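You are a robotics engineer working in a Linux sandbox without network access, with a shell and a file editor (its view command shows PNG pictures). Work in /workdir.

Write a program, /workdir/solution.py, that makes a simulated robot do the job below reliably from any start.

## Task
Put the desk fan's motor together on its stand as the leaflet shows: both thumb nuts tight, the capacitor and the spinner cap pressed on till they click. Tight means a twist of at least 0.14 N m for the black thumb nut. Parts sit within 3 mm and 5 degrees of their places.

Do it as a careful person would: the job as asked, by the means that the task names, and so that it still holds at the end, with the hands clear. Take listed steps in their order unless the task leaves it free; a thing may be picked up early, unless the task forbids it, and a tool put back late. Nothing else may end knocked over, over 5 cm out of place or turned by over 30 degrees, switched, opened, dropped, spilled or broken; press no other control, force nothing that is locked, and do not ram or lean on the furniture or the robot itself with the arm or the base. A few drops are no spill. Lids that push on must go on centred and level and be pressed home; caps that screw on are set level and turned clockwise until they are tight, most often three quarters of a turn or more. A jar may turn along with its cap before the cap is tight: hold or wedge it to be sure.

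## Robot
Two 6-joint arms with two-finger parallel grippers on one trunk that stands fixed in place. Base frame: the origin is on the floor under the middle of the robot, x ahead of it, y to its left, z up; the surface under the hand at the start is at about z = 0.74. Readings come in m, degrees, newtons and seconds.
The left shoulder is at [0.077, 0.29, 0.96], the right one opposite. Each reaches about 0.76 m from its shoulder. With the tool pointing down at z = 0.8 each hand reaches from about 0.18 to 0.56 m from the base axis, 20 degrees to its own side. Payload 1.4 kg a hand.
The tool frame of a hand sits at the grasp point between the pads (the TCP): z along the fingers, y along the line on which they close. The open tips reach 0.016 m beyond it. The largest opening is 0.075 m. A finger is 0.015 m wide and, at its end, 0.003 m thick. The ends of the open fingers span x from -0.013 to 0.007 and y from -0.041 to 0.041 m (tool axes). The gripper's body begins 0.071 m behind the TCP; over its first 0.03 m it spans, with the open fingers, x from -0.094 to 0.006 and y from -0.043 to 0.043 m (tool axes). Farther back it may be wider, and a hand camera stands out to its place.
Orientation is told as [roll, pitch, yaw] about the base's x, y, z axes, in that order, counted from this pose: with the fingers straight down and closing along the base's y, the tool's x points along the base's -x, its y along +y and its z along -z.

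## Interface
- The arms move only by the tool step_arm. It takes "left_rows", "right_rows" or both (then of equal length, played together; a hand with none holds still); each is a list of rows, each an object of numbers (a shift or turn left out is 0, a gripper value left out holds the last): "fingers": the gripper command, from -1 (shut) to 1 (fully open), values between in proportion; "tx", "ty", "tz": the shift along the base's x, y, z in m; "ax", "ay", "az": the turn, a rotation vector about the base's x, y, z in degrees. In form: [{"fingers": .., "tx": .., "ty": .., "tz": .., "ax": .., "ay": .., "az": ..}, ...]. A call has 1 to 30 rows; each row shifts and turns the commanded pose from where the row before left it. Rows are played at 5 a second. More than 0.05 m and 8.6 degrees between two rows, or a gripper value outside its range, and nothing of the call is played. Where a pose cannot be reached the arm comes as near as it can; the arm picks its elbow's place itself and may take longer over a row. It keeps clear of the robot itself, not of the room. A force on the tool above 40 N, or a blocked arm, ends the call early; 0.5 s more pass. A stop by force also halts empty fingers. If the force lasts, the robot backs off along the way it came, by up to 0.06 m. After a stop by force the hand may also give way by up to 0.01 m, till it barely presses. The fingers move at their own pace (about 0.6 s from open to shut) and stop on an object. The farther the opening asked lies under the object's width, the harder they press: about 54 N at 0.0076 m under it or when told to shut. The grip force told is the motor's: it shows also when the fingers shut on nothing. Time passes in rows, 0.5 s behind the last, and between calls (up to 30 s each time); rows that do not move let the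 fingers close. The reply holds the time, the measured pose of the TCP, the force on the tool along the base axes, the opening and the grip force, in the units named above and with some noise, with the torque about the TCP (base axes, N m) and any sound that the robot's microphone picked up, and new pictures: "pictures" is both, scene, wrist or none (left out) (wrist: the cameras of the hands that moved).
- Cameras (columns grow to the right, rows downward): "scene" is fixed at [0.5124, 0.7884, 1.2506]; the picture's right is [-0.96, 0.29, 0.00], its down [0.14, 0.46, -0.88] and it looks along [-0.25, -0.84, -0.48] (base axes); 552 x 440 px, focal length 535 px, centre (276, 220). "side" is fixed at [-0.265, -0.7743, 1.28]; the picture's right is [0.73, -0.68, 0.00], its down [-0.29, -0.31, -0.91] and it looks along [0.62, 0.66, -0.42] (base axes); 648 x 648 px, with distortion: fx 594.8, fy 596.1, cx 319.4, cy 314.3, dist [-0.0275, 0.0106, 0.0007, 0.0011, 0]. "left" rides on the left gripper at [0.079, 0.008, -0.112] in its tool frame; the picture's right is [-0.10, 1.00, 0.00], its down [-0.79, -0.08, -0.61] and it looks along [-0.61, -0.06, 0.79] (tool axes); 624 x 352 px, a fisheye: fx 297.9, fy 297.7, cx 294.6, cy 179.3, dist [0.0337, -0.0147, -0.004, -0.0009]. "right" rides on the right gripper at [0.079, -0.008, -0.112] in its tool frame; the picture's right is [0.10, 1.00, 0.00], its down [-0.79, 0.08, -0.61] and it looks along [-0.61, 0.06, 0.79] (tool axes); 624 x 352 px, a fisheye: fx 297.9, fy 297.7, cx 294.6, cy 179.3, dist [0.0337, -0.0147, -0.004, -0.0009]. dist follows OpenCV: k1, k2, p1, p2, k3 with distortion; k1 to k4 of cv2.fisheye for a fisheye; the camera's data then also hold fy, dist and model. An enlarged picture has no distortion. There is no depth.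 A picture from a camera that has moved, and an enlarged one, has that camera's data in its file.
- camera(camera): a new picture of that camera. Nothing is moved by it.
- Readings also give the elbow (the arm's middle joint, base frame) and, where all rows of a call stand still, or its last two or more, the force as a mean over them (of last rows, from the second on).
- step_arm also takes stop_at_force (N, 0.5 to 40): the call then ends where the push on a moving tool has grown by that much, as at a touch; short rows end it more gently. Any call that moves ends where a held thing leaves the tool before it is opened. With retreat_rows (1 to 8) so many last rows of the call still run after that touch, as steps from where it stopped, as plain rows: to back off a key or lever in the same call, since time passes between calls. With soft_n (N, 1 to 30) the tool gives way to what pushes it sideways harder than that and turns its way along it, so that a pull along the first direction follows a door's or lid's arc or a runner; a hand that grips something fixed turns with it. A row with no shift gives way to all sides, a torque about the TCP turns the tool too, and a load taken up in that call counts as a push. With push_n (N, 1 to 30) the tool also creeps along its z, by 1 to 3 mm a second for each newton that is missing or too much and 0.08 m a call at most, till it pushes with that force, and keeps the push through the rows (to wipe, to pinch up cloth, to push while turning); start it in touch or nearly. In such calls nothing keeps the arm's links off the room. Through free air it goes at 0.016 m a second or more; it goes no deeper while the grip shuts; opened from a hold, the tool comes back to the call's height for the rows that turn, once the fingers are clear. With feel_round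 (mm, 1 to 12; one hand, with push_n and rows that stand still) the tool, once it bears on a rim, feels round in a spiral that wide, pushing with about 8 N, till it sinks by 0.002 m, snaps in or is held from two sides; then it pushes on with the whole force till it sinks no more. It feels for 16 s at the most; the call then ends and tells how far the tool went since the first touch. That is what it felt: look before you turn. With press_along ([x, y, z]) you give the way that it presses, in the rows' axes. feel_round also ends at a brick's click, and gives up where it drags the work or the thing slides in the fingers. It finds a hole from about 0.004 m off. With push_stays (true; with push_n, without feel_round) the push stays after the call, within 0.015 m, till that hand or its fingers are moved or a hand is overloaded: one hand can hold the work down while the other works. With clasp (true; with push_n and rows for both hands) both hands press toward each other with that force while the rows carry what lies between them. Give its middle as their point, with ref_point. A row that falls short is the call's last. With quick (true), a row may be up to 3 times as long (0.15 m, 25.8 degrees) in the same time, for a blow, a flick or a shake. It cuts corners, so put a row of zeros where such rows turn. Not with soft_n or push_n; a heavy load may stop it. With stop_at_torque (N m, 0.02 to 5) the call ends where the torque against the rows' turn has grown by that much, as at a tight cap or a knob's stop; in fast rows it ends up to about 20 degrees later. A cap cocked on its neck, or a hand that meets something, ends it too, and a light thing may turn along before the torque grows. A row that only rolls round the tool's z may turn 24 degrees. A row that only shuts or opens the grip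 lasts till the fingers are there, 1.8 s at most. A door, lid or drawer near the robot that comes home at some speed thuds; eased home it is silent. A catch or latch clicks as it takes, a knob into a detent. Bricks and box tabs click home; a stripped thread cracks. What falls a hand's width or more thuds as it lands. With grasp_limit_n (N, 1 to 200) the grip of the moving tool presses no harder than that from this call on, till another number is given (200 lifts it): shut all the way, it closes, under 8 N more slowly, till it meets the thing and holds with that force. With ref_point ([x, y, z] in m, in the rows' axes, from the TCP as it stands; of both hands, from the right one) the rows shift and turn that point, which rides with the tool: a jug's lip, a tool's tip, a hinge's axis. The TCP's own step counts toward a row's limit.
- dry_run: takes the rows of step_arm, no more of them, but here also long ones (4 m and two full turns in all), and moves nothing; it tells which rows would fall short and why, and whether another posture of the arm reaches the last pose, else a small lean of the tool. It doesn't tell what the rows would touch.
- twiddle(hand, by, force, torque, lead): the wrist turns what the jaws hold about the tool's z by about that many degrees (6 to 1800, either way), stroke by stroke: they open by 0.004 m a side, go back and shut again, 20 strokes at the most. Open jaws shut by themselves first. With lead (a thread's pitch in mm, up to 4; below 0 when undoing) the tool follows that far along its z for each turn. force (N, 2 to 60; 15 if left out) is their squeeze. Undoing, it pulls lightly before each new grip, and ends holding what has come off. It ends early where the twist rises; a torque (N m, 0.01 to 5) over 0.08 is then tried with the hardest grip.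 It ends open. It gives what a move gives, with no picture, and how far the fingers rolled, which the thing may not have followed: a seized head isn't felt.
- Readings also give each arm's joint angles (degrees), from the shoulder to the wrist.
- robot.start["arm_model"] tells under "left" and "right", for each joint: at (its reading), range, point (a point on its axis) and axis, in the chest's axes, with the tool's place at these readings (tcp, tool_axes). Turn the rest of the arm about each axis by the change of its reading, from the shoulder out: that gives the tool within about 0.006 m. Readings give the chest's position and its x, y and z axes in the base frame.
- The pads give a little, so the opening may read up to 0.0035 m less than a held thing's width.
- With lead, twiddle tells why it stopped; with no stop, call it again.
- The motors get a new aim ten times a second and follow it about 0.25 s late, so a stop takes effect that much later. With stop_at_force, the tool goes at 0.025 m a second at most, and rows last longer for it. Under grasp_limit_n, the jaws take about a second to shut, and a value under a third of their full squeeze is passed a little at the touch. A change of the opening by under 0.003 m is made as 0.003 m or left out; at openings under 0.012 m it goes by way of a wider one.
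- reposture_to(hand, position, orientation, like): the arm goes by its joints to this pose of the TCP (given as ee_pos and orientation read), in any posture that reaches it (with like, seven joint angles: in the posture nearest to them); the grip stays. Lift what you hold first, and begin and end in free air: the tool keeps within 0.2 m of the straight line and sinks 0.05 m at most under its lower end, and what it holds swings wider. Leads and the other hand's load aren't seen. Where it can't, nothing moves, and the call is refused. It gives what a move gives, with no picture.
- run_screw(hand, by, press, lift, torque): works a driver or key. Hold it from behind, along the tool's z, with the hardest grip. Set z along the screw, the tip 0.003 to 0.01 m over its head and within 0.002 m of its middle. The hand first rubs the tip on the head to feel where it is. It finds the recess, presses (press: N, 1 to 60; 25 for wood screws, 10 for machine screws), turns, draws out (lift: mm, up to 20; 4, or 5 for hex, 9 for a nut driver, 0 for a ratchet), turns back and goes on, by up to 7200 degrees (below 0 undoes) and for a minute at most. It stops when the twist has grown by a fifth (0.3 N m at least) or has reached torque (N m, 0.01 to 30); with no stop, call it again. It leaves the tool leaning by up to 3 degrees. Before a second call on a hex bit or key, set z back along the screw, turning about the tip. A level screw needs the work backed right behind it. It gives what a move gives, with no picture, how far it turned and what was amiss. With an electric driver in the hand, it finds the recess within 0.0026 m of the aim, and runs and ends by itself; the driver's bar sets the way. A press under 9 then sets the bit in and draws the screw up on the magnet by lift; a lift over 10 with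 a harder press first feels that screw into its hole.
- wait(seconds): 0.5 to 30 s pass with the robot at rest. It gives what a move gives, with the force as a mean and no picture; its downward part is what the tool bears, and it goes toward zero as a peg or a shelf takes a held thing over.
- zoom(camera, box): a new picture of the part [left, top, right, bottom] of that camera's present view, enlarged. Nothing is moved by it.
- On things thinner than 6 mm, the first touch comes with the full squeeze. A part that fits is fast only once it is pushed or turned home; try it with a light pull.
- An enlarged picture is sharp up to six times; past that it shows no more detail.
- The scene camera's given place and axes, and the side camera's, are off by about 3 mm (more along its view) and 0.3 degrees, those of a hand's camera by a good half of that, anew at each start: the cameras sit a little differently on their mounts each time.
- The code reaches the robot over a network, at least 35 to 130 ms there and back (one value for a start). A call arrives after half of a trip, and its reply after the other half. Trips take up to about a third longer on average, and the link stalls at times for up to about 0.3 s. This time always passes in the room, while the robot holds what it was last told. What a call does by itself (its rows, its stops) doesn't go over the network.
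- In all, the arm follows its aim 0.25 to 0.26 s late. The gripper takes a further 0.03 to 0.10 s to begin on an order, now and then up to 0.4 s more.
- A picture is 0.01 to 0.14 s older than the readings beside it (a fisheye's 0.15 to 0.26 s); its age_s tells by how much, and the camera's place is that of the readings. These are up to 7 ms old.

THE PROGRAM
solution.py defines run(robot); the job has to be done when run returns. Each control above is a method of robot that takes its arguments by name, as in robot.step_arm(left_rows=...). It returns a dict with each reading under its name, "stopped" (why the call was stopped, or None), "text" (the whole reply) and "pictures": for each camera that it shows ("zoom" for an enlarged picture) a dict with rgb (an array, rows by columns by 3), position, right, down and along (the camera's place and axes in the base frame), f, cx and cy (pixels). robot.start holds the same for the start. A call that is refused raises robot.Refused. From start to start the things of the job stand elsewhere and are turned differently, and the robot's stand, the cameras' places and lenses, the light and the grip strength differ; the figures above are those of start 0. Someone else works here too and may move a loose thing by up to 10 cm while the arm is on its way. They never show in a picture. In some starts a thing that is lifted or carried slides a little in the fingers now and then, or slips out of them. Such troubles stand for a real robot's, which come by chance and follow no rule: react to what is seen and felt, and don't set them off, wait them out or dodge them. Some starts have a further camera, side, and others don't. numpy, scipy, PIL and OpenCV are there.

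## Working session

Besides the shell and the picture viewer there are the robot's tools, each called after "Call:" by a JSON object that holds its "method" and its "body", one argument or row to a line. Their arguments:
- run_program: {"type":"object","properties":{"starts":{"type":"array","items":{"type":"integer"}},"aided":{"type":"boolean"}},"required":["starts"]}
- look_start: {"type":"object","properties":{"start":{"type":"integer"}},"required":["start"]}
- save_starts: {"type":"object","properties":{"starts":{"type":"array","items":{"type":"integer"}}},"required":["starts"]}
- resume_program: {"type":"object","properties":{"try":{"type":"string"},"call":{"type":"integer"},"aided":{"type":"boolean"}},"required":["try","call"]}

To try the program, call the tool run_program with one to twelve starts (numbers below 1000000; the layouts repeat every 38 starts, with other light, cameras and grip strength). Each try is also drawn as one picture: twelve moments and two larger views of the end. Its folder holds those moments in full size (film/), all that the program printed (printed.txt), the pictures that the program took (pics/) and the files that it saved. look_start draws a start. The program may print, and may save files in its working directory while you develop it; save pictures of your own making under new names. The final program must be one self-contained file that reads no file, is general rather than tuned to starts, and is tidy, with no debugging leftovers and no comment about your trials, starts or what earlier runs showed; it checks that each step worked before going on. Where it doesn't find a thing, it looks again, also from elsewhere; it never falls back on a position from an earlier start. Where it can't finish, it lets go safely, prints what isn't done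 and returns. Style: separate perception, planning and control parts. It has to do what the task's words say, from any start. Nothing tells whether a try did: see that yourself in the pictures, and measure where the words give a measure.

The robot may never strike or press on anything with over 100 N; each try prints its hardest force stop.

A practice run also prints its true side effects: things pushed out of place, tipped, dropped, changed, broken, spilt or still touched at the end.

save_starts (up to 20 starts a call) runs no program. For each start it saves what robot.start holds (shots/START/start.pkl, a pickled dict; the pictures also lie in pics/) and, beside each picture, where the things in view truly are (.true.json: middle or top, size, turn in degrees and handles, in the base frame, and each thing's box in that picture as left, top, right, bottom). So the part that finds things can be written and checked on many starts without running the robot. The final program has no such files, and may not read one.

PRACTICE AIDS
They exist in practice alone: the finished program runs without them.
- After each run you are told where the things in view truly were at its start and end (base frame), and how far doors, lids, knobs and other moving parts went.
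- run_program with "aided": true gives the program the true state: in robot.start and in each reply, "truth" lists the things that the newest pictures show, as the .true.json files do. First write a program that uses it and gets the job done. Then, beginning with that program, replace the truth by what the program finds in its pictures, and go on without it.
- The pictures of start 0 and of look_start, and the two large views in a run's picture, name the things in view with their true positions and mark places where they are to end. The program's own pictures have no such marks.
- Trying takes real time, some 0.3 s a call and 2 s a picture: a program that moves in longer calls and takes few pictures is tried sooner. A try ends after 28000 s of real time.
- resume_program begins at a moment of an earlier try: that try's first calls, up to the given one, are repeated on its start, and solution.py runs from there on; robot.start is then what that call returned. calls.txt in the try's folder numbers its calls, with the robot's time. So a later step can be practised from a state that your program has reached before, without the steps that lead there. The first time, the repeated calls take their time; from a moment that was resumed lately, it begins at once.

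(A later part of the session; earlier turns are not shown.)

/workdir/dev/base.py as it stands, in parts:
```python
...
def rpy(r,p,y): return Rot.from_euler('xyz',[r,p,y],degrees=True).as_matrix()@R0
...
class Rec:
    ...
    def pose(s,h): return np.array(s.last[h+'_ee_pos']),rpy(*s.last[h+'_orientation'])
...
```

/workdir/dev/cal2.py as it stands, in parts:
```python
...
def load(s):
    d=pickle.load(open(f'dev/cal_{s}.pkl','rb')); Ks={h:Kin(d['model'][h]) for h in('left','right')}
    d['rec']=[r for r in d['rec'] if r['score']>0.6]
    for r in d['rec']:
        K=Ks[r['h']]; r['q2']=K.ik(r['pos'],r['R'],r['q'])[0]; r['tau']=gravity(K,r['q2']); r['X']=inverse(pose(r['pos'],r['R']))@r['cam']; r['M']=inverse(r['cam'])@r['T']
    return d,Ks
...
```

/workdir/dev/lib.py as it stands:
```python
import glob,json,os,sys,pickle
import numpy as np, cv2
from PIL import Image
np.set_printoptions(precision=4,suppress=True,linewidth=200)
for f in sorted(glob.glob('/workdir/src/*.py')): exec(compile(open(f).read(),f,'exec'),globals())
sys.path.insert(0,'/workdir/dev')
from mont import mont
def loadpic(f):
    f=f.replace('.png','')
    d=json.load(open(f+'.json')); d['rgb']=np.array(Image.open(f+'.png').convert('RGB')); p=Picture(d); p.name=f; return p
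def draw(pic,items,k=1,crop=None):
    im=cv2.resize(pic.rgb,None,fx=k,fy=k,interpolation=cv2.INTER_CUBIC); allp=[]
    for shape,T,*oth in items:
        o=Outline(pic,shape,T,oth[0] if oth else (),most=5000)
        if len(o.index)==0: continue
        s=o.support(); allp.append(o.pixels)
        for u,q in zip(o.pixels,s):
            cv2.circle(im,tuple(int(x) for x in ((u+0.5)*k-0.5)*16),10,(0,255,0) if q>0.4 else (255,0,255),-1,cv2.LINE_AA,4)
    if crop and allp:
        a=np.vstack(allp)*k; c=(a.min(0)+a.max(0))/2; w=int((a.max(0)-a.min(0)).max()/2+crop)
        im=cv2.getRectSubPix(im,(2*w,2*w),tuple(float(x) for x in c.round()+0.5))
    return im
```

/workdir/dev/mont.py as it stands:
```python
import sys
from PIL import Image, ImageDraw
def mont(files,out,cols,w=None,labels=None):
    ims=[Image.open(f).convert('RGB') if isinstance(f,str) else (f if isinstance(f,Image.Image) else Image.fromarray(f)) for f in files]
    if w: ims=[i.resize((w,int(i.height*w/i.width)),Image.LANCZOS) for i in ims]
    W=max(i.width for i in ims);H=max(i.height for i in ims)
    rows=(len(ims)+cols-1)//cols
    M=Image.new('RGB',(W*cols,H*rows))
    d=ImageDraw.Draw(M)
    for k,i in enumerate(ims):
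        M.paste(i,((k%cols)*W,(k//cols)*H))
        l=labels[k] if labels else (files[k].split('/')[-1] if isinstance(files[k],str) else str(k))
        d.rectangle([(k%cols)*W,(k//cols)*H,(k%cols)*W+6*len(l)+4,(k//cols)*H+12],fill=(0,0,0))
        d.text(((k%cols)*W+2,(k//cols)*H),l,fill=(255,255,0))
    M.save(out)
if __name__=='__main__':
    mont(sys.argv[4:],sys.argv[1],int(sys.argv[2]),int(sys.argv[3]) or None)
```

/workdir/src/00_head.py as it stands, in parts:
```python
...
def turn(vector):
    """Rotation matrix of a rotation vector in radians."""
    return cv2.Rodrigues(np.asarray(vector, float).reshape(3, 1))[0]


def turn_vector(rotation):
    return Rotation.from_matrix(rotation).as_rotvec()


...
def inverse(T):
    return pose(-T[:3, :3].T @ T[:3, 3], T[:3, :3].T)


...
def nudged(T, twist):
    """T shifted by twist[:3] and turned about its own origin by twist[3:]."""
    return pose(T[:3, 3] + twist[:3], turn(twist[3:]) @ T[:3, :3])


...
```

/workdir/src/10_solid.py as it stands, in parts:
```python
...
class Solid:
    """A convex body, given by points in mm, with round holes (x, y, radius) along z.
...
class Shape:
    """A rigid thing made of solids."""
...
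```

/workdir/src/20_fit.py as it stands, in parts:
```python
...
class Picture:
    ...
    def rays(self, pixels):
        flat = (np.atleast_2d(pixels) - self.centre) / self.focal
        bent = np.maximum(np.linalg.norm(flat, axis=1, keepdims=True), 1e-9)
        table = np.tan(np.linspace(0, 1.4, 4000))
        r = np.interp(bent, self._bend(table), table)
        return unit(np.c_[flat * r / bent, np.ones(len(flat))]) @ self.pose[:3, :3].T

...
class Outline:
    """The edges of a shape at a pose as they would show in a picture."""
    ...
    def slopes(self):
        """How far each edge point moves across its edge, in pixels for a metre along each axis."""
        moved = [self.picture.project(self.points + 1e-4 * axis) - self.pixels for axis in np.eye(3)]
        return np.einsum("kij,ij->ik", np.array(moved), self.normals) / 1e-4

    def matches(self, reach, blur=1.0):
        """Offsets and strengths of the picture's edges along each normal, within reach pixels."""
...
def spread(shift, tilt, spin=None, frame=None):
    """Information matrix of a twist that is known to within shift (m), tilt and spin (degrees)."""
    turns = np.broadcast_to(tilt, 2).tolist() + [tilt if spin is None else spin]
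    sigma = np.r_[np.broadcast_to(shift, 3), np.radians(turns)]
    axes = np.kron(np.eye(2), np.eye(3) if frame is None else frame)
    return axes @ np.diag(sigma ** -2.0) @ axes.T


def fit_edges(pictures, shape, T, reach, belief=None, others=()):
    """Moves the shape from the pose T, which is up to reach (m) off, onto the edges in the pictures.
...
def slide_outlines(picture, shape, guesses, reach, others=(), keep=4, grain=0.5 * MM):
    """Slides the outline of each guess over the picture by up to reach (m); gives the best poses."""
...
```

```bash
cd /workdir && python3 - <<'E'
import pickle,numpy as np
np.set_printoptions(precision=2,suppress=True,linewidth=200)
D=pickle.load(open('runs/006_start4/fric.pkl','rb'))
q0=D[0][1]
for tag,qc,q,p,f in D:
    if tag in('stair',): print(tag,qc-q0,q-q0,(p-D[0][3])*1000)
for tag,qc,q,p,f in D:
    if tag in('jump','waited'): print(tag,qc-q0,q-qc)
E
```

```text
stair [0. 0. 0. 0. 0. 0.] [-0.33 -0.89  0.59 -0.1  -0.2  -0.38] [0. 0. 0.]
stair [0.15 0.2  0.2  0.2  0.2  0.2 ] [-0.11 -0.59  0.49  0.   -0.   -0.26] [-1.  -0.7 -1.6]
stair [0.3 0.4 0.4 0.4 0.4 0.4] [-0.09  0.02  0.4   0.58 -0.02  0.16] [-3.7  0.6 -5. ]
stair [0.45 0.6  0.6  0.6  0.6  0.6 ] [0.12 0.03 0.35 0.63 0.18 0.37] [-4.3 -0.3 -4.8]
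stair [0.6 0.8 0.8 0.8 0.8 0.8] [0.43 0.16 0.68 0.57 0.57 0.58] [-6.3 -0.4 -6.9]
stair [0.75 1.   1.   1.   1.   1.  ] [0.48 0.46 0.78 0.97 0.55 0.63] [-8.7  0.8 -8.9]
stair [0.9 1.2 1.2 1.2 1.2 1.2] [0.73 0.7  0.91 1.22 1.02 0.88] [-10.7   1.5 -10.7]
stair [1.05 1.4  1.4  1.4  1.4  1.4 ] [0.75 1.01 0.94 1.57 1.01 0.9 ] [-12.6   2.6 -12.5]
stair [0.9 1.2 1.2 1.2 1.2 1.2] [0.75 0.95 1.05 1.63 1.   0.9 ] [-13.1   3.  -12.4]
stair [0.75 1.   1.   1.   1.   1.  ] [0.7  0.97 0.96 1.09 0.92 0.84] [-10.9   1.6 -12.8]
stair [0.6 0.8 0.8 0.8 0.8 0.8] [0.52 0.97 0.84 1.11 0.83 0.77] [ -9.9   2.1 -12.4]
stair [0.45 0.6  0.6  0.6  0.6  0.6 ] [0.45 1.   0.7  0.62 0.94 0.8 ] [ -7.3   1.2 -12.6]
stair [0.3 0.4 0.4 0.4 0.4 0.4] [0.44 0.95 0.45 0.52 0.65 0.79] [ -6.3  -0.4 -11.5]
stair [0.15 0.2  0.2  0.2  0.2  0.2 ] [0.32 0.83 0.15 0.42 0.47 0.47] [-4.3 -1.1 -9.8]
stair [0. 0. 0. 0. 0. 0.] [0.14 0.85 0.06 0.09 0.28 0.39] [-2.4 -1.5 -9.9]
stair [-0.15 -0.2  -0.2  -0.2  -0.2  -0.2 ] [ 0.15  0.73 -0.22  0.2   0.28  0.4 ] [-1.5 -2.2 -8. ]
stair [-0.3 -0.4 -0.4 -0.4 -0.4 -0.4] [-0.11  0.17 -0.2  -0.58 -0.   -0.06] [ 2.6 -3.4 -4.9]
stair [-0.45 -0.6  -0.6  -0.6  -0.6  -0.6 ] [-0.34  0.16 -0.33 -0.43 -0.5  -0.19] [ 2.8 -3.2 -4.2]
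stair [-0.6 -0.8 -0.8 -0.8 -0.8 -0.8] [-0.35  0.02 -0.53 -0.88 -0.5  -0.7 ] [ 5.6 -4.6 -2.8]
stair [-0.75 -1.   -1.   -1.   -1.   -1.  ] [-0.39 -0.09 -0.89 -0.71 -0.4  -0.64] [ 6.9 -4.8 -0.6]
stair [-0.9 -1.2 -1.2 -1.2 -1.2 -1.2] [-0.59 -0.14 -1.06 -1.1  -0.71 -0.74] [ 9.3 -5.7  0.1]
stair [-1.05 -1.4  -1.4  -1.4  -1.4  -1.4 ] [-0.81 -0.46 -0.92 -1.62 -1.02 -0.76] [11.4 -6.2  1.5]
stair [-0.9 -1.2 -1.2 -1.2 -1.2 -1.2] [-0.75 -0.56 -1.21 -1.02 -1.02 -1.  ] [10.4 -5.9  3.7]
stair [-0.75 -1.   -1.   -1.   -1.   -1.  ] [-0.73 -0.52 -1.26 -0.81 -0.92 -0.98] [ 9.9 -5.4  3.7]
stair [-0.6 -0.8 -0.8 -0.8 -0.8 -0.8] [-0.62 -0.56 -1.11 -0.53 -0.92 -0.97] [ 7.9 -5.   3.6]
stair [-0.45 -0.6  -0.6  -0.6  -0.6  -0.6 ] [-0.57 -0.69 -0.56 -0.84 -0.91 -0.62] [ 6.7 -4.9  2.3]
stair [-0.3 -0.4 -0.4 -0.4 -0.4 -0.4] [-0.43 -0.62 -0.67 -0.51 -0.7  -0.58] [ 5.6 -4.7  2.4]
stair [-0.15 -0.2  -0.2  -0.2  -0.2  -0.2 ] [-0.42 -0.59 -0.06 -0.55 -0.6  -0.57] [ 3.5 -2.9 -0.1]
stair [ 0.  0.  0.  0.  0. -0.] [-0.3  -0.56 -0.08  0.03 -0.4  -0.05] [ 1.1 -2.1  0.2]
stair [0.15 0.2  0.2  0.2  0.2  0.2 ] [-0.07 -0.56  0.26 -0.1  -0.    0.08] [-0.1 -2.  -1.1]
stair [0.3 0.4 0.4 0.4 0.4 0.4] [ 0.04 -0.12  0.15  0.28  0.09  0.09] [-1.8 -1.4 -3.4]
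stair [0.45 0.6  0.6  0.6  0.6  0.6 ] [0.05 0.34 0.24 0.82 0.08 0.1 ] [-4.7  0.5 -6.4]
jump [ 0.17 -0.56 -2.1  -0.31 -1.    0.88] [-0.27  0.65  0.29  0.02  0.23 -0.13]
waited [ 0.17 -0.56 -2.1  -0.31 -1.    0.88] [-0.27  0.62  0.26 -0.02  0.23 -0.13]
jump [-0.44 -0.12 -1.05 -0.71 -0.21 -1.69] [ 0.04  0.11 -0.51  0.19 -0.32  0.04]
jump [ 0.15 -0.31 -1.39 -2.6   0.31 -0.5 ] [-0.28  0.28 -0.05  0.66 -0.43 -0.18]
jump [-0.68 -0.44  1.62 -0.25 -0.11 -1.69] [ 0.24  0.6  -1.66  0.53 -0.07  0.19]
jump [ 1.5   0.72  0.87 -0.15  0.72  0.17] [-0.27  0.07 -1.07  0.87 -0.43 -0.1 ]
waited [ 1.5   0.72  0.87 -0.15  0.72  0.17] [-0.26  0.17 -1.21  0.91 -0.43 -0.08]
jump [ 0.46 -0.35 -1.67  0.83 -2.13 -0.44] [ 0.32  1.01 -0.22  0.21  0.04 -0.02]
jump [-0.35 -1.24  0.41 -0.4  -0.64  0.32] [ 0.14  1.25 -0.98  0.75 -0.36 -0.49]
jump [-0.63  1.19  0.15 -0.67 -2.14 -1.51] [ 0.14 -0.77 -0.42  0.35  0.35  0.07]
jump [ 0.94 -0.25 -0.48  1.44 -1.48 -0.79] [-0.37  0.62 -0.2   0.09 -0.1  -0.3 ]
waited [ 0.94 -0.25 -0.48  1.44 -1.48 -0.79] [-0.37  0.61 -0.18  0.08 -0.2  -0.3 ]
jump [-0.62  0.39 -0.86 -0.81 -1.81  0.53] [ 0.05 -0.01 -0.26  0.54  0.11 -0.55]
jump [ 0.66 -0.68 -0.04 -1.49 -0.67  1.18] [-0.68  1.04 -0.5   0.45 -0.32 -0.66]
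jump [-0.01  2.11 -0.99  0.38 -0.4   0.37] [-0.   -0.77  0.09  0.07 -0.42 -0.03]
jump [-0.16 -0.76 -1.07  2.87 -0.28 -2.22] [ 0.05  0.97  0.02 -0.02 -0.35  0.16]
waited [-0.16 -0.76 -1.07  2.87 -0.28 -2.22] [-0.09  0.93  0.02  0.13 -0.44  0.12]
jump [-0.8   0.48 -0.7   1.16  0.8  -0.35] [ 0.13 -0.11 -0.68  1.15 -0.59 -0.37]
jump [-0.62 -1.2  -0.9  -1.67  1.    1.39] [-0.02  1.35 -0.59  0.94 -0.26 -0.09]
jump [-1.41 -1.38 -1.97 -1.16 -3.31 -1.34] [ 0.31  1.17 -0.18  0.46  0.37  0.2 ]
```

```bash
cd /workdir && python3 - <<'E'
import pickle,numpy as np
np.set_printoptions(precision=1,suppress=True,linewidth=200)
L=pickle.load(open('runs/004_start0/log.pkl','rb'))
p0=None;c=np.zeros(3)
for n,name,kw,d in L[4:56]:
    r=kw.get('left_rows',[{}])
    p=np.array(d['left_ee_pos'])*1000; q=np.array(d['left_joint angles'])[[0,1,3,4,5,6]]
    if p0 is None: p0=p;q0=q
    else: c+=np.sum([[x.get(k,0)*1000 for k in('tx','ty','tz')] for x in r],0)
    print(n,d['time_s'],c,p-p0,np.array(d['left_orientation']),q-q0,np.array(d['left_force']))
print(L[10][3]['text'])
E
```

```text
4 6.1 [0. 0. 0.] [0. 0. 0.] [-1.4 -1.  -0.2] [0. 0. 0. 0. 0. 0.] [-5.6  5.1 -2.3]
5 7.1 [0. 0. 0.] [-0.1  0.   0.2] [-1.4 -1.  -0.2] [ 0.   0.  -0.1  0.1  0.   0. ] [-4.4  4.3 -1.2]
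6 7.9 [1. 0. 0.] [ 0.5 -0.2  0.3] [-1.4 -1.  -0.2] [ 0.   0.3 -0.6  0.4  0.   0. ] [-4.6  4.9 -1.5]
7 8.8 [2. 0. 0.] [ 0.9 -0.7  0.5] [-1.3 -0.9 -0.2] [ 0.   0.7 -1.3  0.8  0.   0. ] [-6.7  5.2 -1.6]
8 9.6 [3. 0. 0.] [ 1.1 -0.7  0.6] [-1.4 -0.9 -0.2] [ 0.   0.6 -1.3  0.8  0.   0. ] [-4.3  3.6 -0.7]
9 10.4 [4. 0. 0.] [ 2.1 -0.9 -0.1] [-1.3 -0.9 -0.1] [-0.1  1.1 -2.   1.1  0.   0. ] [-6.9  5.7 -1.4]
10 11.2 [5. 0. 0.] [ 3.3 -1.2  0.5] [-1.4 -1.  -0.1] [-0.1  1.4 -2.7  1.4  0.   0. ] [-4.1  3.1 -0.9]
11 12.0 [6. 0. 0.] [ 3.3 -1.2  0.5] [-1.4 -1.  -0.1] [-0.1  1.4 -2.7  1.4  0.   0. ] [-4.3  4.4 -1.6]
12 12.8 [7. 0. 0.] [ 5.  -2.2  1.3] [-1.4 -0.9 -0.1] [-0.2  2.1 -4.1  2.2  0.   0. ] [-5.5  4.9 -0.7]
13 13.6 [8. 0. 0.] [ 5.6 -2.6  0.6] [-1.3 -0.9 -0.1] [-0.2  2.5 -4.7  2.4  0.  -0.1] [-5.   4.9 -1.4]
14 14.4 [7. 0. 0.] [ 5.8 -3.1  0.9] [-1.4 -1.  -0.1] [-0.2  2.5 -4.9  2.4  0.   0. ] [-0.5 -0.1  1.4]
15 15.3 [6. 0. 0.] [ 4.5 -2.6 -1.4] [-1.1 -0.6 -0.1] [-0.1  2.6 -4.4  2.3  0.   0. ] [ 2.2 -1.3  1.1]
16 16.1 [5. 0. 0.] [ 3.2 -2.2 -2.9] [-0.9 -0.3 -0.2] [ 0.   2.7 -4.1  2.3  0.   0. ] [ 0.8 -1.5  0.1]
17 16.9 [4. 0. 0.] [ 1.7 -0.8 -6.6] [-0.5  0.1 -0.2] [ 0.   2.7 -3.2  2.   0.   0. ] [ 3.6 -2.5  0.2]
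18 17.8 [3. 0. 0.] [ 1.7 -0.8 -6.7] [-0.5  0.1 -0.2] [ 0.   2.7 -3.2  2.   0.   0. ] [ 3.2 -2.1 -0.1]
19 18.6 [2. 0. 0.] [-0.3  0.  -8.1] [-0.4  0.2 -0.2] [ 0.   2.2 -2.   1.4  0.   0.1] [ 5.2 -5.   0.1]
20 19.4 [1. 0. 0.] [-1.   0.6 -8.4] [-0.4  0.2 -0.2] [ 0.1  1.9 -1.3  1.   0.   0.1] [ 5.5 -4.   0.7]
21 20.2 [0. 0. 0.] [-1.9  0.3 -8.9] [-0.4  0.2 -0.2] [ 0.2  1.7 -0.9  0.8  0.   0.2] [ 5.6 -4.3  1. ]
22 21.0 [0. 1. 0.] [-1.5  1.3 -8.2] [-0.4  0.2 -0.1] [ 0.   1.6 -0.8  0.8  0.   0.1] [ 7.5 -5.7 -0.1]
23 21.8 [0. 2. 0.] [-2.   0.8 -8.3] [-0.4  0.2 -0.2] [ 0.1  1.6 -0.8  0.8  0.   0.1] [ 4.4 -3.5  1.2]
24 22.6 [0. 3. 0.] [-2.5  1.9 -8.4] [-0.5  0.2 -0.1] [0.  1.  0.2 0.3 0.  0.1] [ 5.7 -4.1  0.2]
25 23.5 [0. 4. 0.] [-2.9  2.6 -8.9] [-0.4  0.2 -0.1] [0.  0.9 0.6 0.1 0.  0.1] [ 4.8 -4.4  0.1]
26 24.3 [0. 5. 0.] [-3.1  3.7 -8.3] [-0.4  0.2  0. ] [-0.1  0.5  1.1  0.   0.   0.1] [ 3.8 -3.4  0.3]
27 25.1 [0. 6. 0.] [-3.6  4.  -7.8] [-0.4  0.2  0. ] [-0.1  0.3  1.4 -0.1  0.1  0.1] [ 4.  -4.1  0.4]
28 25.9 [0. 7. 0.] [-3.4  4.6 -8.2] [-0.4  0.2  0. ] [-0.2  0.3  1.5 -0.2  0.1  0. ] [ 4.2 -3.2  0.6]
29 26.7 [0. 8. 0.] [-3.3  4.8 -8.1] [-0.4  0.2  0. ] [-0.2  0.3  1.5 -0.2  0.1  0. ] [ 4.2 -3.1  0. ]
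30 27.5 [0. 7. 0.] [-3.6  4.8 -8.2] [-0.4  0.3  0. ] [-0.2  0.3  1.5 -0.2  0.1  0. ] [ 3.  -2.  -0.6]
31 28.3 [0. 6. 0.] [-3.5  4.8 -8.1] [-0.4  0.2  0. ] [-0.2  0.3  1.6 -0.2  0.1  0. ] [ 2.4 -2.6  0.1]
32 29.1 [0. 5. 0.] [-3.9  4.5 -8.1] [-0.4  0.2 -0.1] [-0.1  0.3  1.6 -0.2  0.1  0. ] [ 2.2 -1.  -0.2]
33 30.0 [0. 4. 0.] [-3.4  2.6 -6.1] [-0.7 -0.1 -0.2] [ 0.   0.2  1.2 -0.2  0.1  0. ] [ 4.6 -4.   0.9]
34 30.8 [0. 3. 0.] [-3.6  3.1 -6.5] [-0.6  0.  -0.2] [ 0.   0.3  1.2 -0.1  0.1  0. ] [-3.7  2.3 -2.2]
35 31.6 [0. 2. 0.] [-3.3  1.9 -5.7] [-0.7 -0.2 -0.3] [ 0.1  0.3  1.  -0.1  0.1  0.1] [-4.6  4.8 -1.5]
36 32.4 [0. 1. 0.] [-1.6  0.3 -1.5] [-1.2 -0.7 -0.2] [0.1 0.2 0.  0.2 0.1 0.1] [-3.1  2.9 -1.3]
37 33.2 [0. 0. 0.] [-1.1 -0.1 -0.4] [-1.2 -0.8 -0.2] [ 0.1  0.2 -0.2  0.3  0.1  0.1] [-3.8  2.9 -1.3]
38 34.0 [0. 0. 1.] [-1.4 -0.3 -0.3] [-1.2 -0.8 -0.2] [ 0.2  0.2 -0.3  0.4  0.1  0.2] [-3.1  2.7 -1. ]
39 34.9 [0. 0. 2.] [-1.5 -1.3  2.7] [-1.3 -0.9 -0.2] [ 0.2  0.2 -1.   1.   0.1  0.2] [-4.6  4.7 -1.5]
40 35.8 [0. 0. 3.] [-1.7 -1.2  2.9] [-1.3 -0.8 -0.2] [ 0.3  0.3 -1.2  1.2  0.1  0.2] [-7.7  6.4 -2.9]
41 36.6 [0. 0. 4.] [-0.9 -1.7  4.3] [-1.3 -0.9 -0.2] [ 0.2  0.4 -1.7  1.5  0.1  0.2] [-3.6  3.3 -0.7]
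42 37.4 [0. 0. 5.] [-0.7 -1.7  4.5] [-1.4 -0.9 -0.2] [ 0.2  0.4 -1.8  1.5  0.1  0.2] [-2.5  1.7 -0.2]
43 38.2 [0. 0. 6.] [-1.5 -1.1  4.9] [-1.2 -0.8 -0.2] [ 0.2  0.4 -1.8  1.7  0.1  0.2] [-4.   3.1 -1.1]
44 39.0 [0. 0. 7.] [-1.9 -0.7  5.1] [-1.1 -0.7 -0.2] [ 0.2  0.4 -1.8  1.9  0.1  0.2] [-2.2  2.7 -2. ]
45 39.8 [0. 0. 8.] [-1.3 -0.9  7.7] [-1.3 -0.8 -0.2] [ 0.2  0.3 -2.3  2.2  0.1  0.2] [ 1.1 -1.8  0. ]
46 40.7 [0. 0. 7.] [-1.4 -1.   7.5] [-1.3 -0.8 -0.2] [ 0.2  0.3 -2.3  2.3  0.1  0.2] [-2.3  2.  -1.3]
47 41.5 [0. 0. 6.] [-1.  -1.6  7.6] [-1.3 -0.9 -0.2] [ 0.3  0.4 -2.4  2.1  0.1  0.3] [ 0.9 -0.1  1.2]
48 42.3 [0. 0. 5.] [-0.9 -1.6  7.1] [-1.3 -0.9 -0.2] [ 0.2  0.4 -2.3  2.1  0.1  0.3] [-0.2 -0.5  1.4]
49 43.1 [0. 0. 4.] [-1.1 -1.4  6.3] [-1.3 -0.9 -0.2] [ 0.2  0.4 -2.3  2.   0.1  0.3] [ 1.  -0.1  1.8]
50 43.9 [0. 0. 3.] [-2.5 -0.4  1.8] [-1.  -0.5 -0.2] [ 0.3  0.5 -1.3  1.5  0.1  0.3] [ 1.1 -1.8  1.1]
51 44.7 [0. 0. 2.] [-1.8 -0.8  1.5] [-1.1 -0.6 -0.2] [ 0.3  0.5 -1.2  1.3  0.1  0.3] [ 5.  -3.3  1.8]
52 45.5 [0. 0. 1.] [-1.5 -0.6  0.1] [-1.1 -0.6 -0.2] [ 0.2  0.5 -1.   1.   0.1  0.2] [-0.1  1.   0.2]
53 46.3 [0. 0. 0.] [-1.9 -0.9  0.2] [-1.1 -0.6 -0.2] [ 0.3  0.5 -1.   1.   0.1  0.3] [-0.3 -0.1  0.2]Traceback (most recent call last):
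  File "<stdin>", line 7, in <module>
KeyError: 'left_ee_pos'
```

```bash
cd /workdir && P=runs/006_start4/pics; python3 dev/mont.py v/m1.png 3 620 $P/099_zoom.png $P/102_zoom.png $P/104_zoom.png $P/106_zoom.png $P/108_zoom.png $P/109_zoom.png; python3 dev/mont.py v/m2.png 3 620 $P/113_zoom.png $P/116_zoom.png $P/118_zoom.png
```

```text
(no output)
```

View /workdir/v/m1.png

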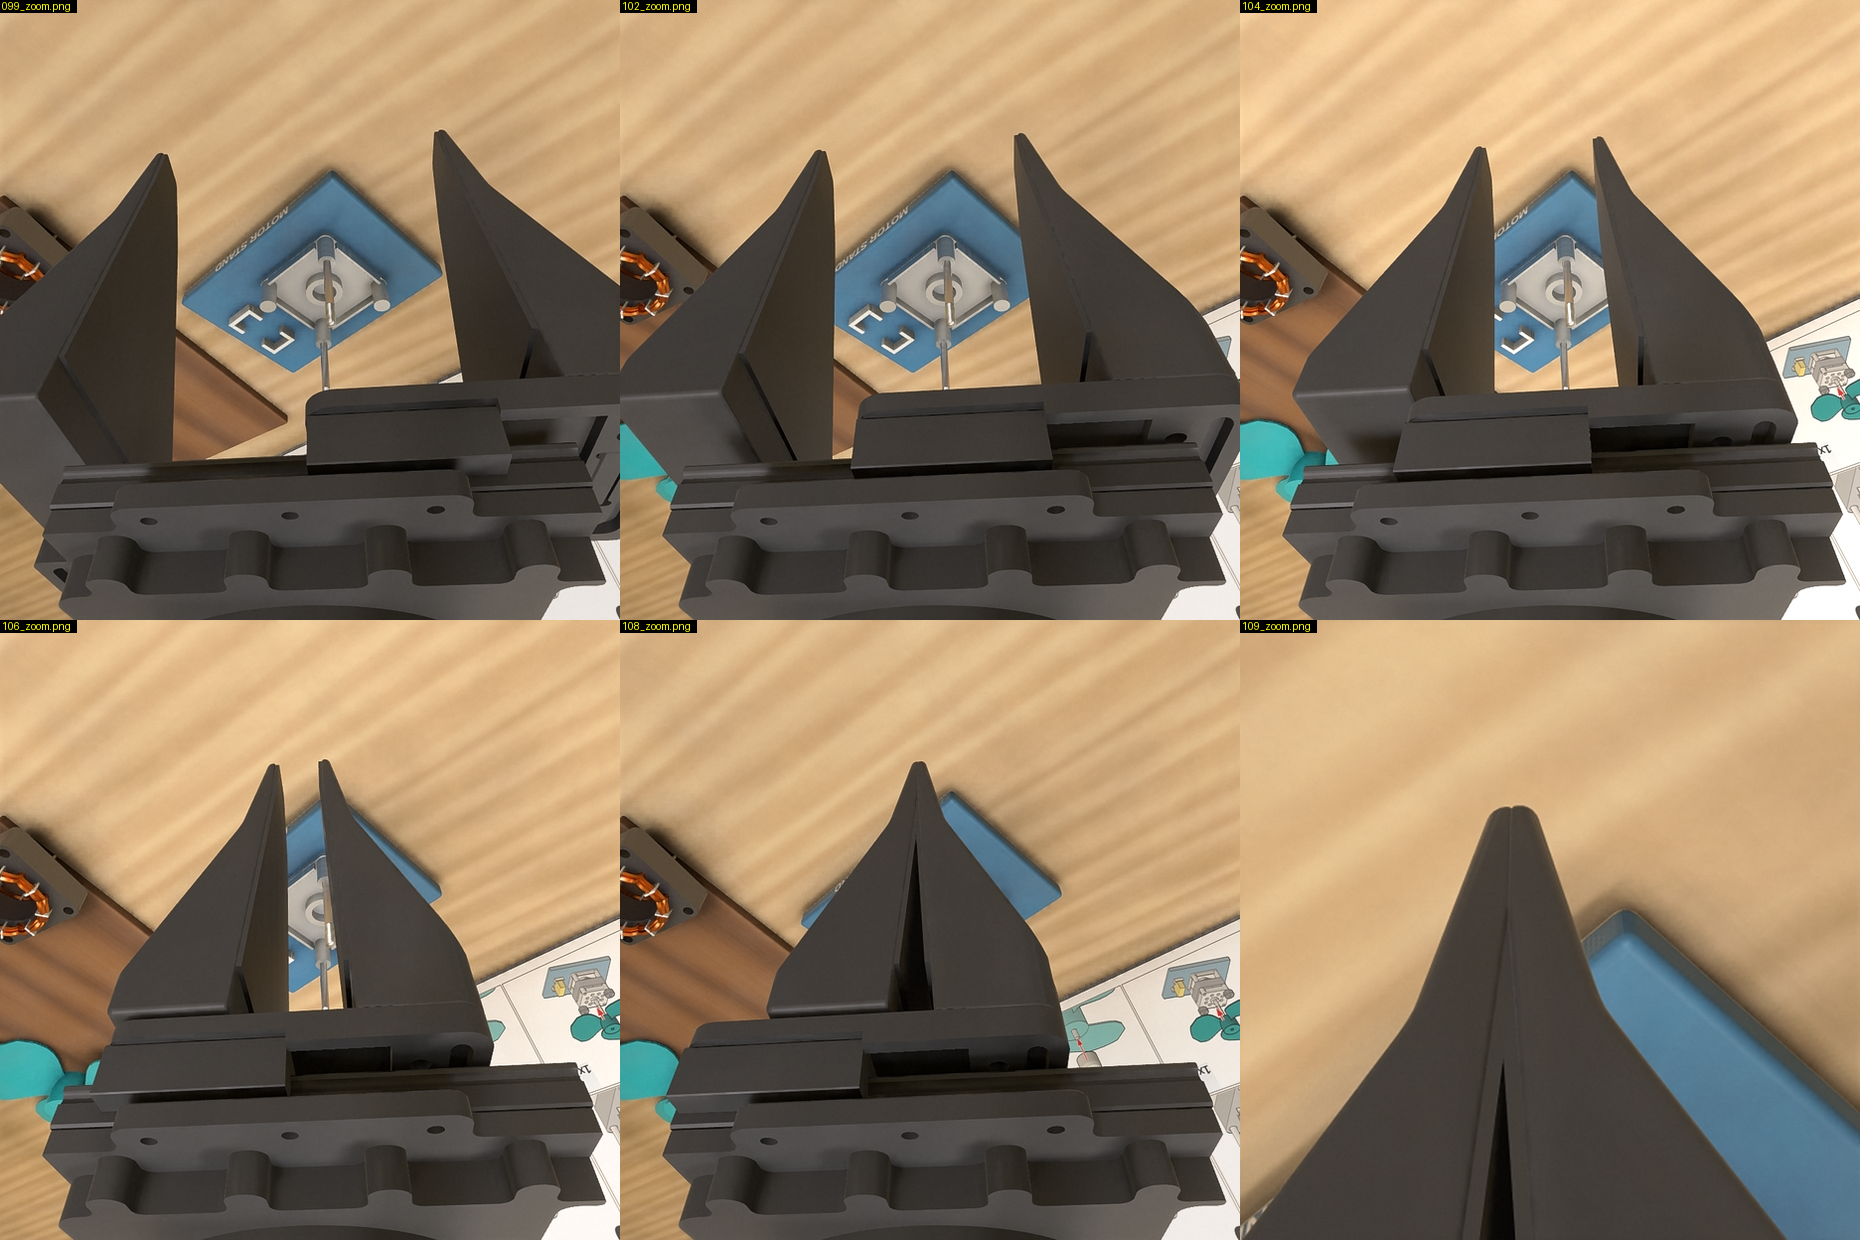

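View /workdir/v/m2.png

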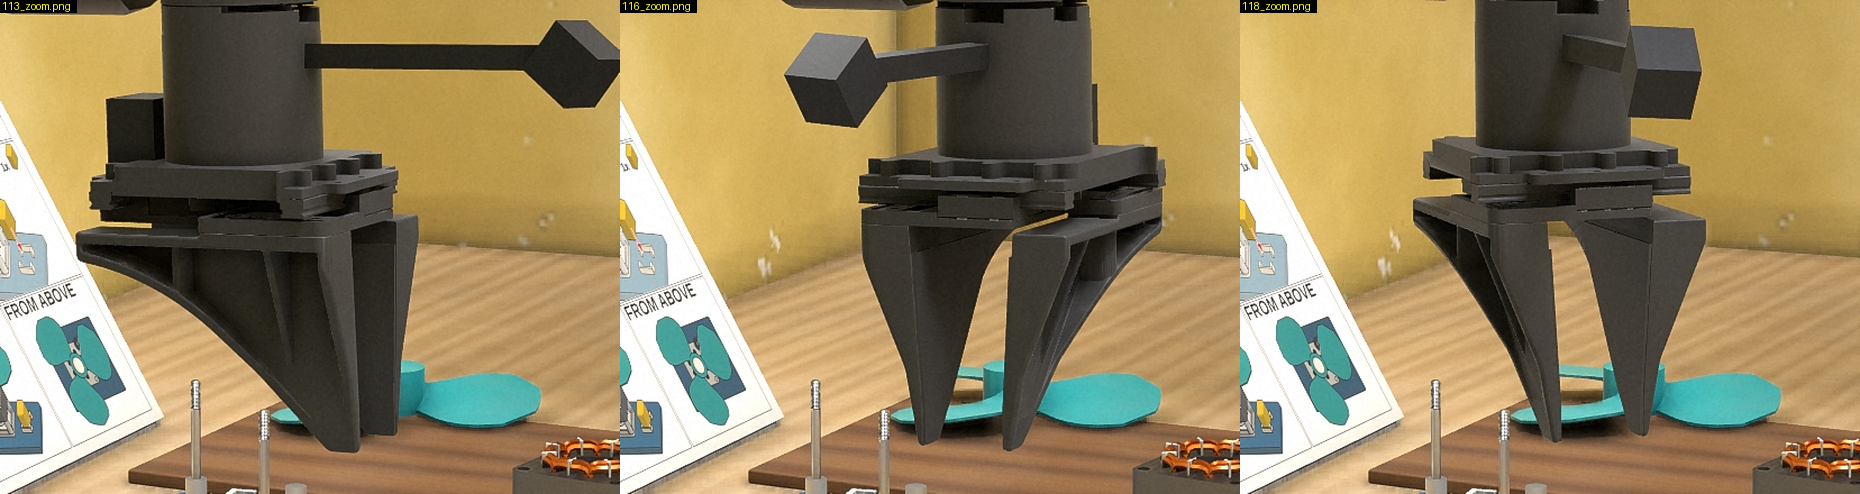

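```bash
cd /workdir && cat > dev/m_finger0.py <<'E'
from lib import *
from base import rpy
L=pickle.load(open('runs/006_start4/log.pkl','rb'))
files=sorted(glob.glob('runs/006_start4/pics/*_zoom.png')); k=0; pics=[]
for n,name,kw,d in L:
    if name=='zoom':
        p=loadpic(files[k]); k+=1; p.tool=pose(last['left_ee_pos'],rpy(*last['left_orientation'])); p.gap=last['left_finger_gap']; pics.append(p)
    else: last=d
pics=pics[:9]
for p in pics: p.pose=inverse(p.tool)@p.pose
def tri(obs,side):
    A=np.zeros((3,3));b=np.zeros(3)
    for i,u in obs:
        p=pics[i]; r=p.rays(np.array(u)*624/620)[0]; o=p.eye-[0,side*p.gap/2,0]; M=np.eye(3)-np.outer(r,r); A+=M;b+=M@o
    return np.linalg.solve(A,b)*1000
def onplane(i,u,ax,v):
    p=pics[i]; r=p.rays(np.array(u)*624/620)[0]; return (p.eye+r*(v/1000-p.eye[ax])/r[ax])*1000
if __name__=='__main__':
    print([p.gap for p in pics],pics[0].pose)
    print('tipL',tri([(0,(163,153)),(1,(201,150)),(2,(241,148)),(3,(274,145)),(4,(295,143))],-1))
    print('tipR',tri([(0,(440,130)),(1,(400,134)),(2,(359,137)),(3,(325,140)),(4,(302,142))],1))
    print('kneeL',tri([(0,(114,211)),(1,(162,208)),(2,(206,205)),(3,(244,203)),(4,(270,201))],-1))
    print('kneeR',tri([(0,(489,184)),(1,(442,189)),(2,(393,193)),(3,(353,197)),(4,(326,199))],1))
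    print('base inner L',tri([(0,(38,395)),(1,(103,391)),(2,(170,389)),(3,(226,386)),(4,(264,385))],-1))
    print('shoulder L',tri([(2,(69,358)),(3,(121,353)),(4,(160,350))],-1))
    print('corner L',tri([(2,(54,395)),(3,(108,392)),(4,(148,390))],-1))
    for u in [(168,155),(177,188),(178,230),(177,300),(174,400),(173,460),(66,358),(100,290),(130,230),(150,185)]: print(u,onplane(0,u,1,-37.5))
    for u in [(434,132),(433,165),(438,215),(448,280),(463,380)]: print(u,onplane(0,u,1,37.5))
E
python3 dev/m_finger0.py; python3 - <<'E'
from PIL import Image
a=Image.open('/workdir/runs/006_start4/pics/113_zoom.png'); print(a.size)
E
```

```text
[0.075, 0.0531, 0.03, 0.0111, 0.0, 0.0, 0.03, 0.03, 0.03] [[-0.0994 -0.7873 -0.6085  0.0795]
 [ 0.995  -0.078  -0.0616  0.0069]
 [ 0.001  -0.6116  0.7912 -0.1128]
 [ 0.      0.      0.      1.    ]]
tipL [ 6.6175 -4.2958 13.8566]
tipR [ 6.964  -1.6286 13.212 ]
kneeL [  7.4023  -9.6804 -13.3977]
kneeR [  6.9209   4.2866 -13.8785]
base inner L [  7.5057  -7.6932 -63.3735]
shoulder L [ 13.6654 -23.7334 -60.543 ]
corner L [ 11.3974 -24.9788 -65.993 ]
(168, 155) [ 10.8371 -37.5      5.7268]
(177, 188) [  0.6946 -37.5      4.8558]
(178, 230) [ -7.2323 -37.5     -3.7823]
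(177, 300) [-18.3373 -37.5    -19.1431]
(174, 400) [-31.7993 -37.5    -39.8015]
(173, 460) [-39.6568 -37.5    -50.7876]
(66, 358) [ 15.7756 -37.5    -62.5276]
(100, 290) [ 14.6945 -37.5    -46.9806]
(130, 230) [ 13.4075 -37.5    -28.4724]
(150, 185) [ 13.0795 -37.5    -11.4217]
(434, 132) [-2.7695 37.5    29.196 ]
(433, 165) [-14.1186  37.5     28.0461]
(438, 215) [-25.6851  37.5     16.8152]
(448, 280) [-36.3376  37.5     -1.3737]
(463, 380) [-51.3139  37.5    -25.8747]
(552, 440)
```

```bash
cd /workdir && cat > dev/m_finger.py <<'E'
from m_finger0 import *
from scipy.spatial import cKDTree
par=dict(xf=6.5,xt=0.5,zt=16,tt=2.6,zk=-12,xk=-17,tk=7,tkb=4,zb=-58,xb=-48,tb=22,xfb=7,zc=-66,yi=2,rt=1.2)
def finger(p,s,gap):
    g=gap*500
    def P(*pts): return [(x,s*(y+g),z) for x,y,z in pts]
    knee=P((p['xf'],0,p['zk']),(p['xf'],p['tk'],p['zk']),(p['xk'],0,p['zk']),(p['xk'],p['tkb'],p['zk']))
    r=p['rt']
    tip=P(*[(x,y,p['zt']-r) for x in(p['xt'],p['xf']) for y in(0,p['tt'])],*[(x,y,p['zt']) for x in(p['xt']+r,p['xf']-r) for y in(0.1,p['tt']-0.6)])
    base=P((p['xfb'],p['yi'],p['zb']),(p['xfb'],p['tb'],p['zb']),(p['xb'],p['yi'],p['zb']),(p['xb'],p['tb']*0.6,p['zb']))
    return [Solid(tip+knee,spacing=0.7),Solid(knee+base)]
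def build(p,gap): return Shape(finger(p,1,gap)+finger(p,-1,gap))
if __name__=='__main__':
    T=pose([0.0005,-0.003,-0.0015])
    out=[draw(p,[(build(par,p.gap),T)],2) for p in (pics[0],pics[2],pics[5])]
    for p in pics[6:9]:
        sh=build(par,p.gap)
        gs=[pose((0,0,0),turn(np.radians([a,b,c]))) for a in(-3,0,3) for b in(-3,0,3) for c in (-4,0,4)]
        f=max([fit_edges([p],sh,g,0.003) for g in slide_outlines(p,sh,gs,0.03,grain=0.001)],key=lambda f:f.score); print(f.score,f.pose[:3,3])
        out.append(draw(p,[(sh,f.pose)],3,30))
    mont(out,'v/m1.png',3,640)
E
python3 dev/m_finger.py
```

```text
0.37837650056274097 [ 0.019   0.0535 -0.0049]
0.34775703157835364 [ 0.0618 -0.0185 -0.0122]
0.32991448395864026 [0.0197 0.0124 0.0019]
```

View /workdir/v/m1.png

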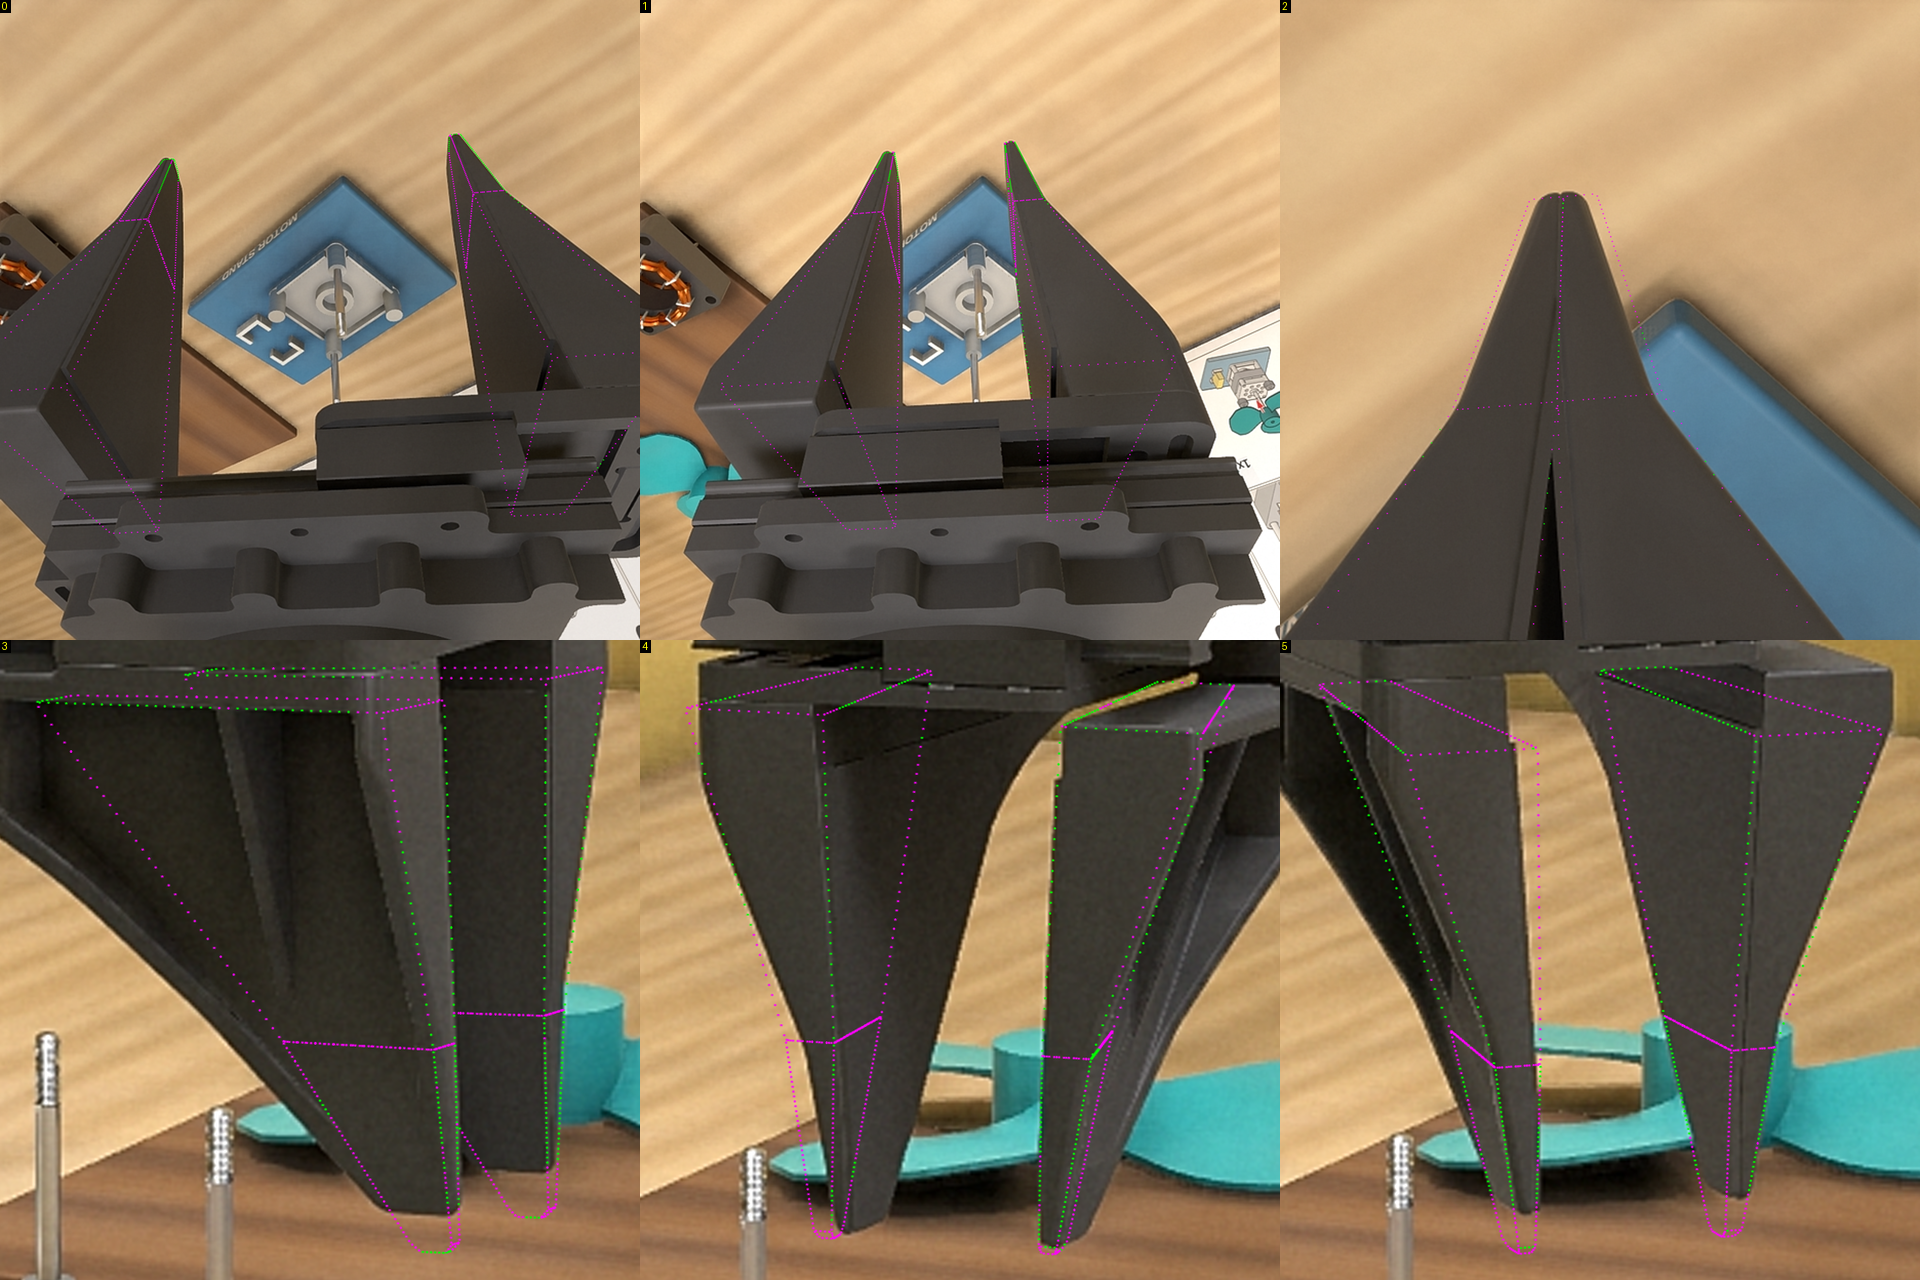

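```bash
cd /workdir && cat > dev/m_finger.py <<'E'
from m_finger0 import *
from scipy.spatial import cKDTree
par=dict(xf=6.5,xt=-5,zt=16,tt=2.0,zk=-12,xk=-27,tk=7,tkb=4,zb=-56,xb=-66,tb=22,xfb=7,yi=1,rt=1.0,xfk=6.5,tbb=10,ttb=2,ztb=16)
def finger(p,s,gap):
    g=gap*500
    def P(*pts): return [(x,s*(y+g),z) for x,y,z in pts]
    knee=P((p['xfk'],0,p['zk']),(p['xfk'],p['tk'],p['zk']),(p['xk'],0,p['zk']),(p['xk'],p['tkb'],p['zk']))
    r=p['rt']
    tip=P((p['xt'],0,p['ztb']-r),(p['xt'],p['ttb'],p['ztb']-r),(p['xf'],0,p['zt']-r),(p['xf'],p['tt'],p['zt']-r),(p['xt']+r,0.1,p['ztb']),(p['xt']+r,p['ttb']-0.6,p['ztb']),(p['xf']-r,0.1,p['zt']),(p['xf']-r,p['tt']-0.6,p['zt']))
    base=P((p['xfb'],p['yi'],p['zb']),(p['xfb'],p['tb'],p['zb']),(p['xb'],p['yi'],p['zb']),(p['xb'],p['tbb'],p['zb']))
    S=[Solid(tip+knee,spacing=0.7),Solid(knee+base)]
    for x in S: x.edges=x.edges[(np.abs(x.edges[:,2]*1000-p['zk'])>0.01)&(x.edges[:,2]*1000>p['zb']+5)]
    return S
def build(p,gap):
    sh=Shape(finger(p,1,gap)+finger(p,-1,gap)); sh.sharp[:]=False; return sh
body=(Shape([box((-94,7),(-60,60),(-100,-69))]),np.eye(4))
def ba2(par,Ts,free,widths):
    par=dict(par); Ts=list(Ts)
    for w in widths:
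        N=len(free)+6*len(Ts); terms=[]; cache={}
        for i,p in enumerate(pics):
            if p.gap not in cache:
                sh=build(par,p.gap); D={}
                for n in free:
                    s2=build({**par,n:par[n]+0.05},p.gap); tr=cKDTree(np.c_[s2.points*1000,0.3*(s2.first+s2.second)])
                    d,j=tr.query(np.c_[sh.points*1000,0.3*(sh.first+sh.second)]); dv=s2.points[j]-sh.points; dv-=sh.tangents*np.sum(dv*sh.tangents,1)[:,None]; dv[np.linalg.norm(dv,axis=1)>0.00012]=0; D[n]=dv/0.05
                cache[p.gap]=sh,D
            sh,D=cache[p.gap]; k=max(0,i-5); T=Ts[k]
            o=Outline(p,sh,T,[body] if i<6 else (),most=5000); sl=o.slopes()
            J=np.zeros((len(sl),N)); J[:,len(free)+6*k:len(free)+6*k+6]=np.c_[sl,np.cross(o.points-T[:3,3],sl)]*0.001
            for m,n in enumerate(free): J[:,m]=np.sum(sl*(D[n][o.index]@T[:3,:3].T),1)
            ww=w*(2 if i==5 else 1); terms.append((J,o.weights,ww,*o.matches(2.5*ww)))
        x=np.zeros(N)
        for _ in range(12):
            H=np.eye(N)*1e-3;g=np.zeros(N); H[:len(free),:len(free)]+=np.eye(len(free))*0.3; H[len(free)+3:len(free)+6,len(free)+3:len(free)+6]+=np.eye(3)*100
            for J,wt,ww,off,st in terms:
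                odds=st*np.exp(-0.5*((off-(J@x)[:,None])/ww)**2); odds*=(wt/(12*ww*ww)/(odds.sum(1)+0.15))[:,None]
                H+=J.T@(J*odds.sum(1)[:,None]); g+=J.T@(odds*off).sum(1)
            x=np.linalg.solve(H,g)
        for k,n in enumerate(free): par[n]+=x[k]
        Ts=[nudged(T,0.001*x[len(free)+6*i:len(free)+6*i+6]) for i,T in enumerate(Ts)]
    sd=np.sqrt(np.diag(np.linalg.inv(H)))
    print(' '.join(f'{n}={par[n]:.2f}({sd[k]:.2f})' for k,n in enumerate(free)),Ts[0][:3,3],np.degrees(turn_vector(Ts[0][:3,:3])))
    return par,Ts
if __name__=='__main__':
    Ts=[pose([0.0005,-0.003,-0.0015])]
    for p in pics[6:9]:
        sh=build(par,p.gap)
        gs=[pose(p.eye*(1-s),turn(np.radians([a,b,c]))) for a in(-3,0,3) for b in(-3,0,3) for c in (-4,0,4) for s in (0.97,1,1.03)]
        f=max([fit_edges([p],sh,g,0.002,(g,spread(0.008,2))) for g in slide_outlines(p,sh,gs,0.03,grain=0.001,keep=8)],key=lambda f:f.score); print(f.score,f.pose[:3,3]); Ts.append(f.pose)
    par,Ts=ba2(par,Ts,[k for k in par if k not in('xf','zt','zb')],(6,6,4,4,3,2,2,1.2,1,0.8))
    pickle.dump(par,open('dev/finger.pkl','wb'))
    out=[draw(p,[(build(par,p.gap),Ts[0],[body])],2) for p in (pics[0],pics[2],pics[5])]+[draw(p,[(build(par,p.gap),T)],3,30) for p,T in zip(pics[6:],Ts[1:])]
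    mont(out,'v/m1.png',3,600)
E
python3 dev/m_finger.py
```

```text
0.6372658110198018 [ 0.0108  0.0336 -0.0042]
0.6105953008533476 [-0.0272  0.0142  0.0166]
0.6423959042370878 [-0.0073 -0.0001  0.0092]
xt=-7.53(0.59) tt=1.68(0.05) zk=-14.45(0.36) xk=-27.93(0.28) tk=6.51(0.07) tkb=7.01(0.23) xb=-65.69(0.60) tb=23.39(0.18) xfb=7.91(0.20) yi=2.05(0.06) rt=2.58(0.36) xfk=6.93(0.18) tbb=4.25(0.40) ttb=0.18(0.07) ztb=14.97(0.46) [ 0.0019 -0.003  -0.002 ] [0.0027 0.0003 0.0109]
```

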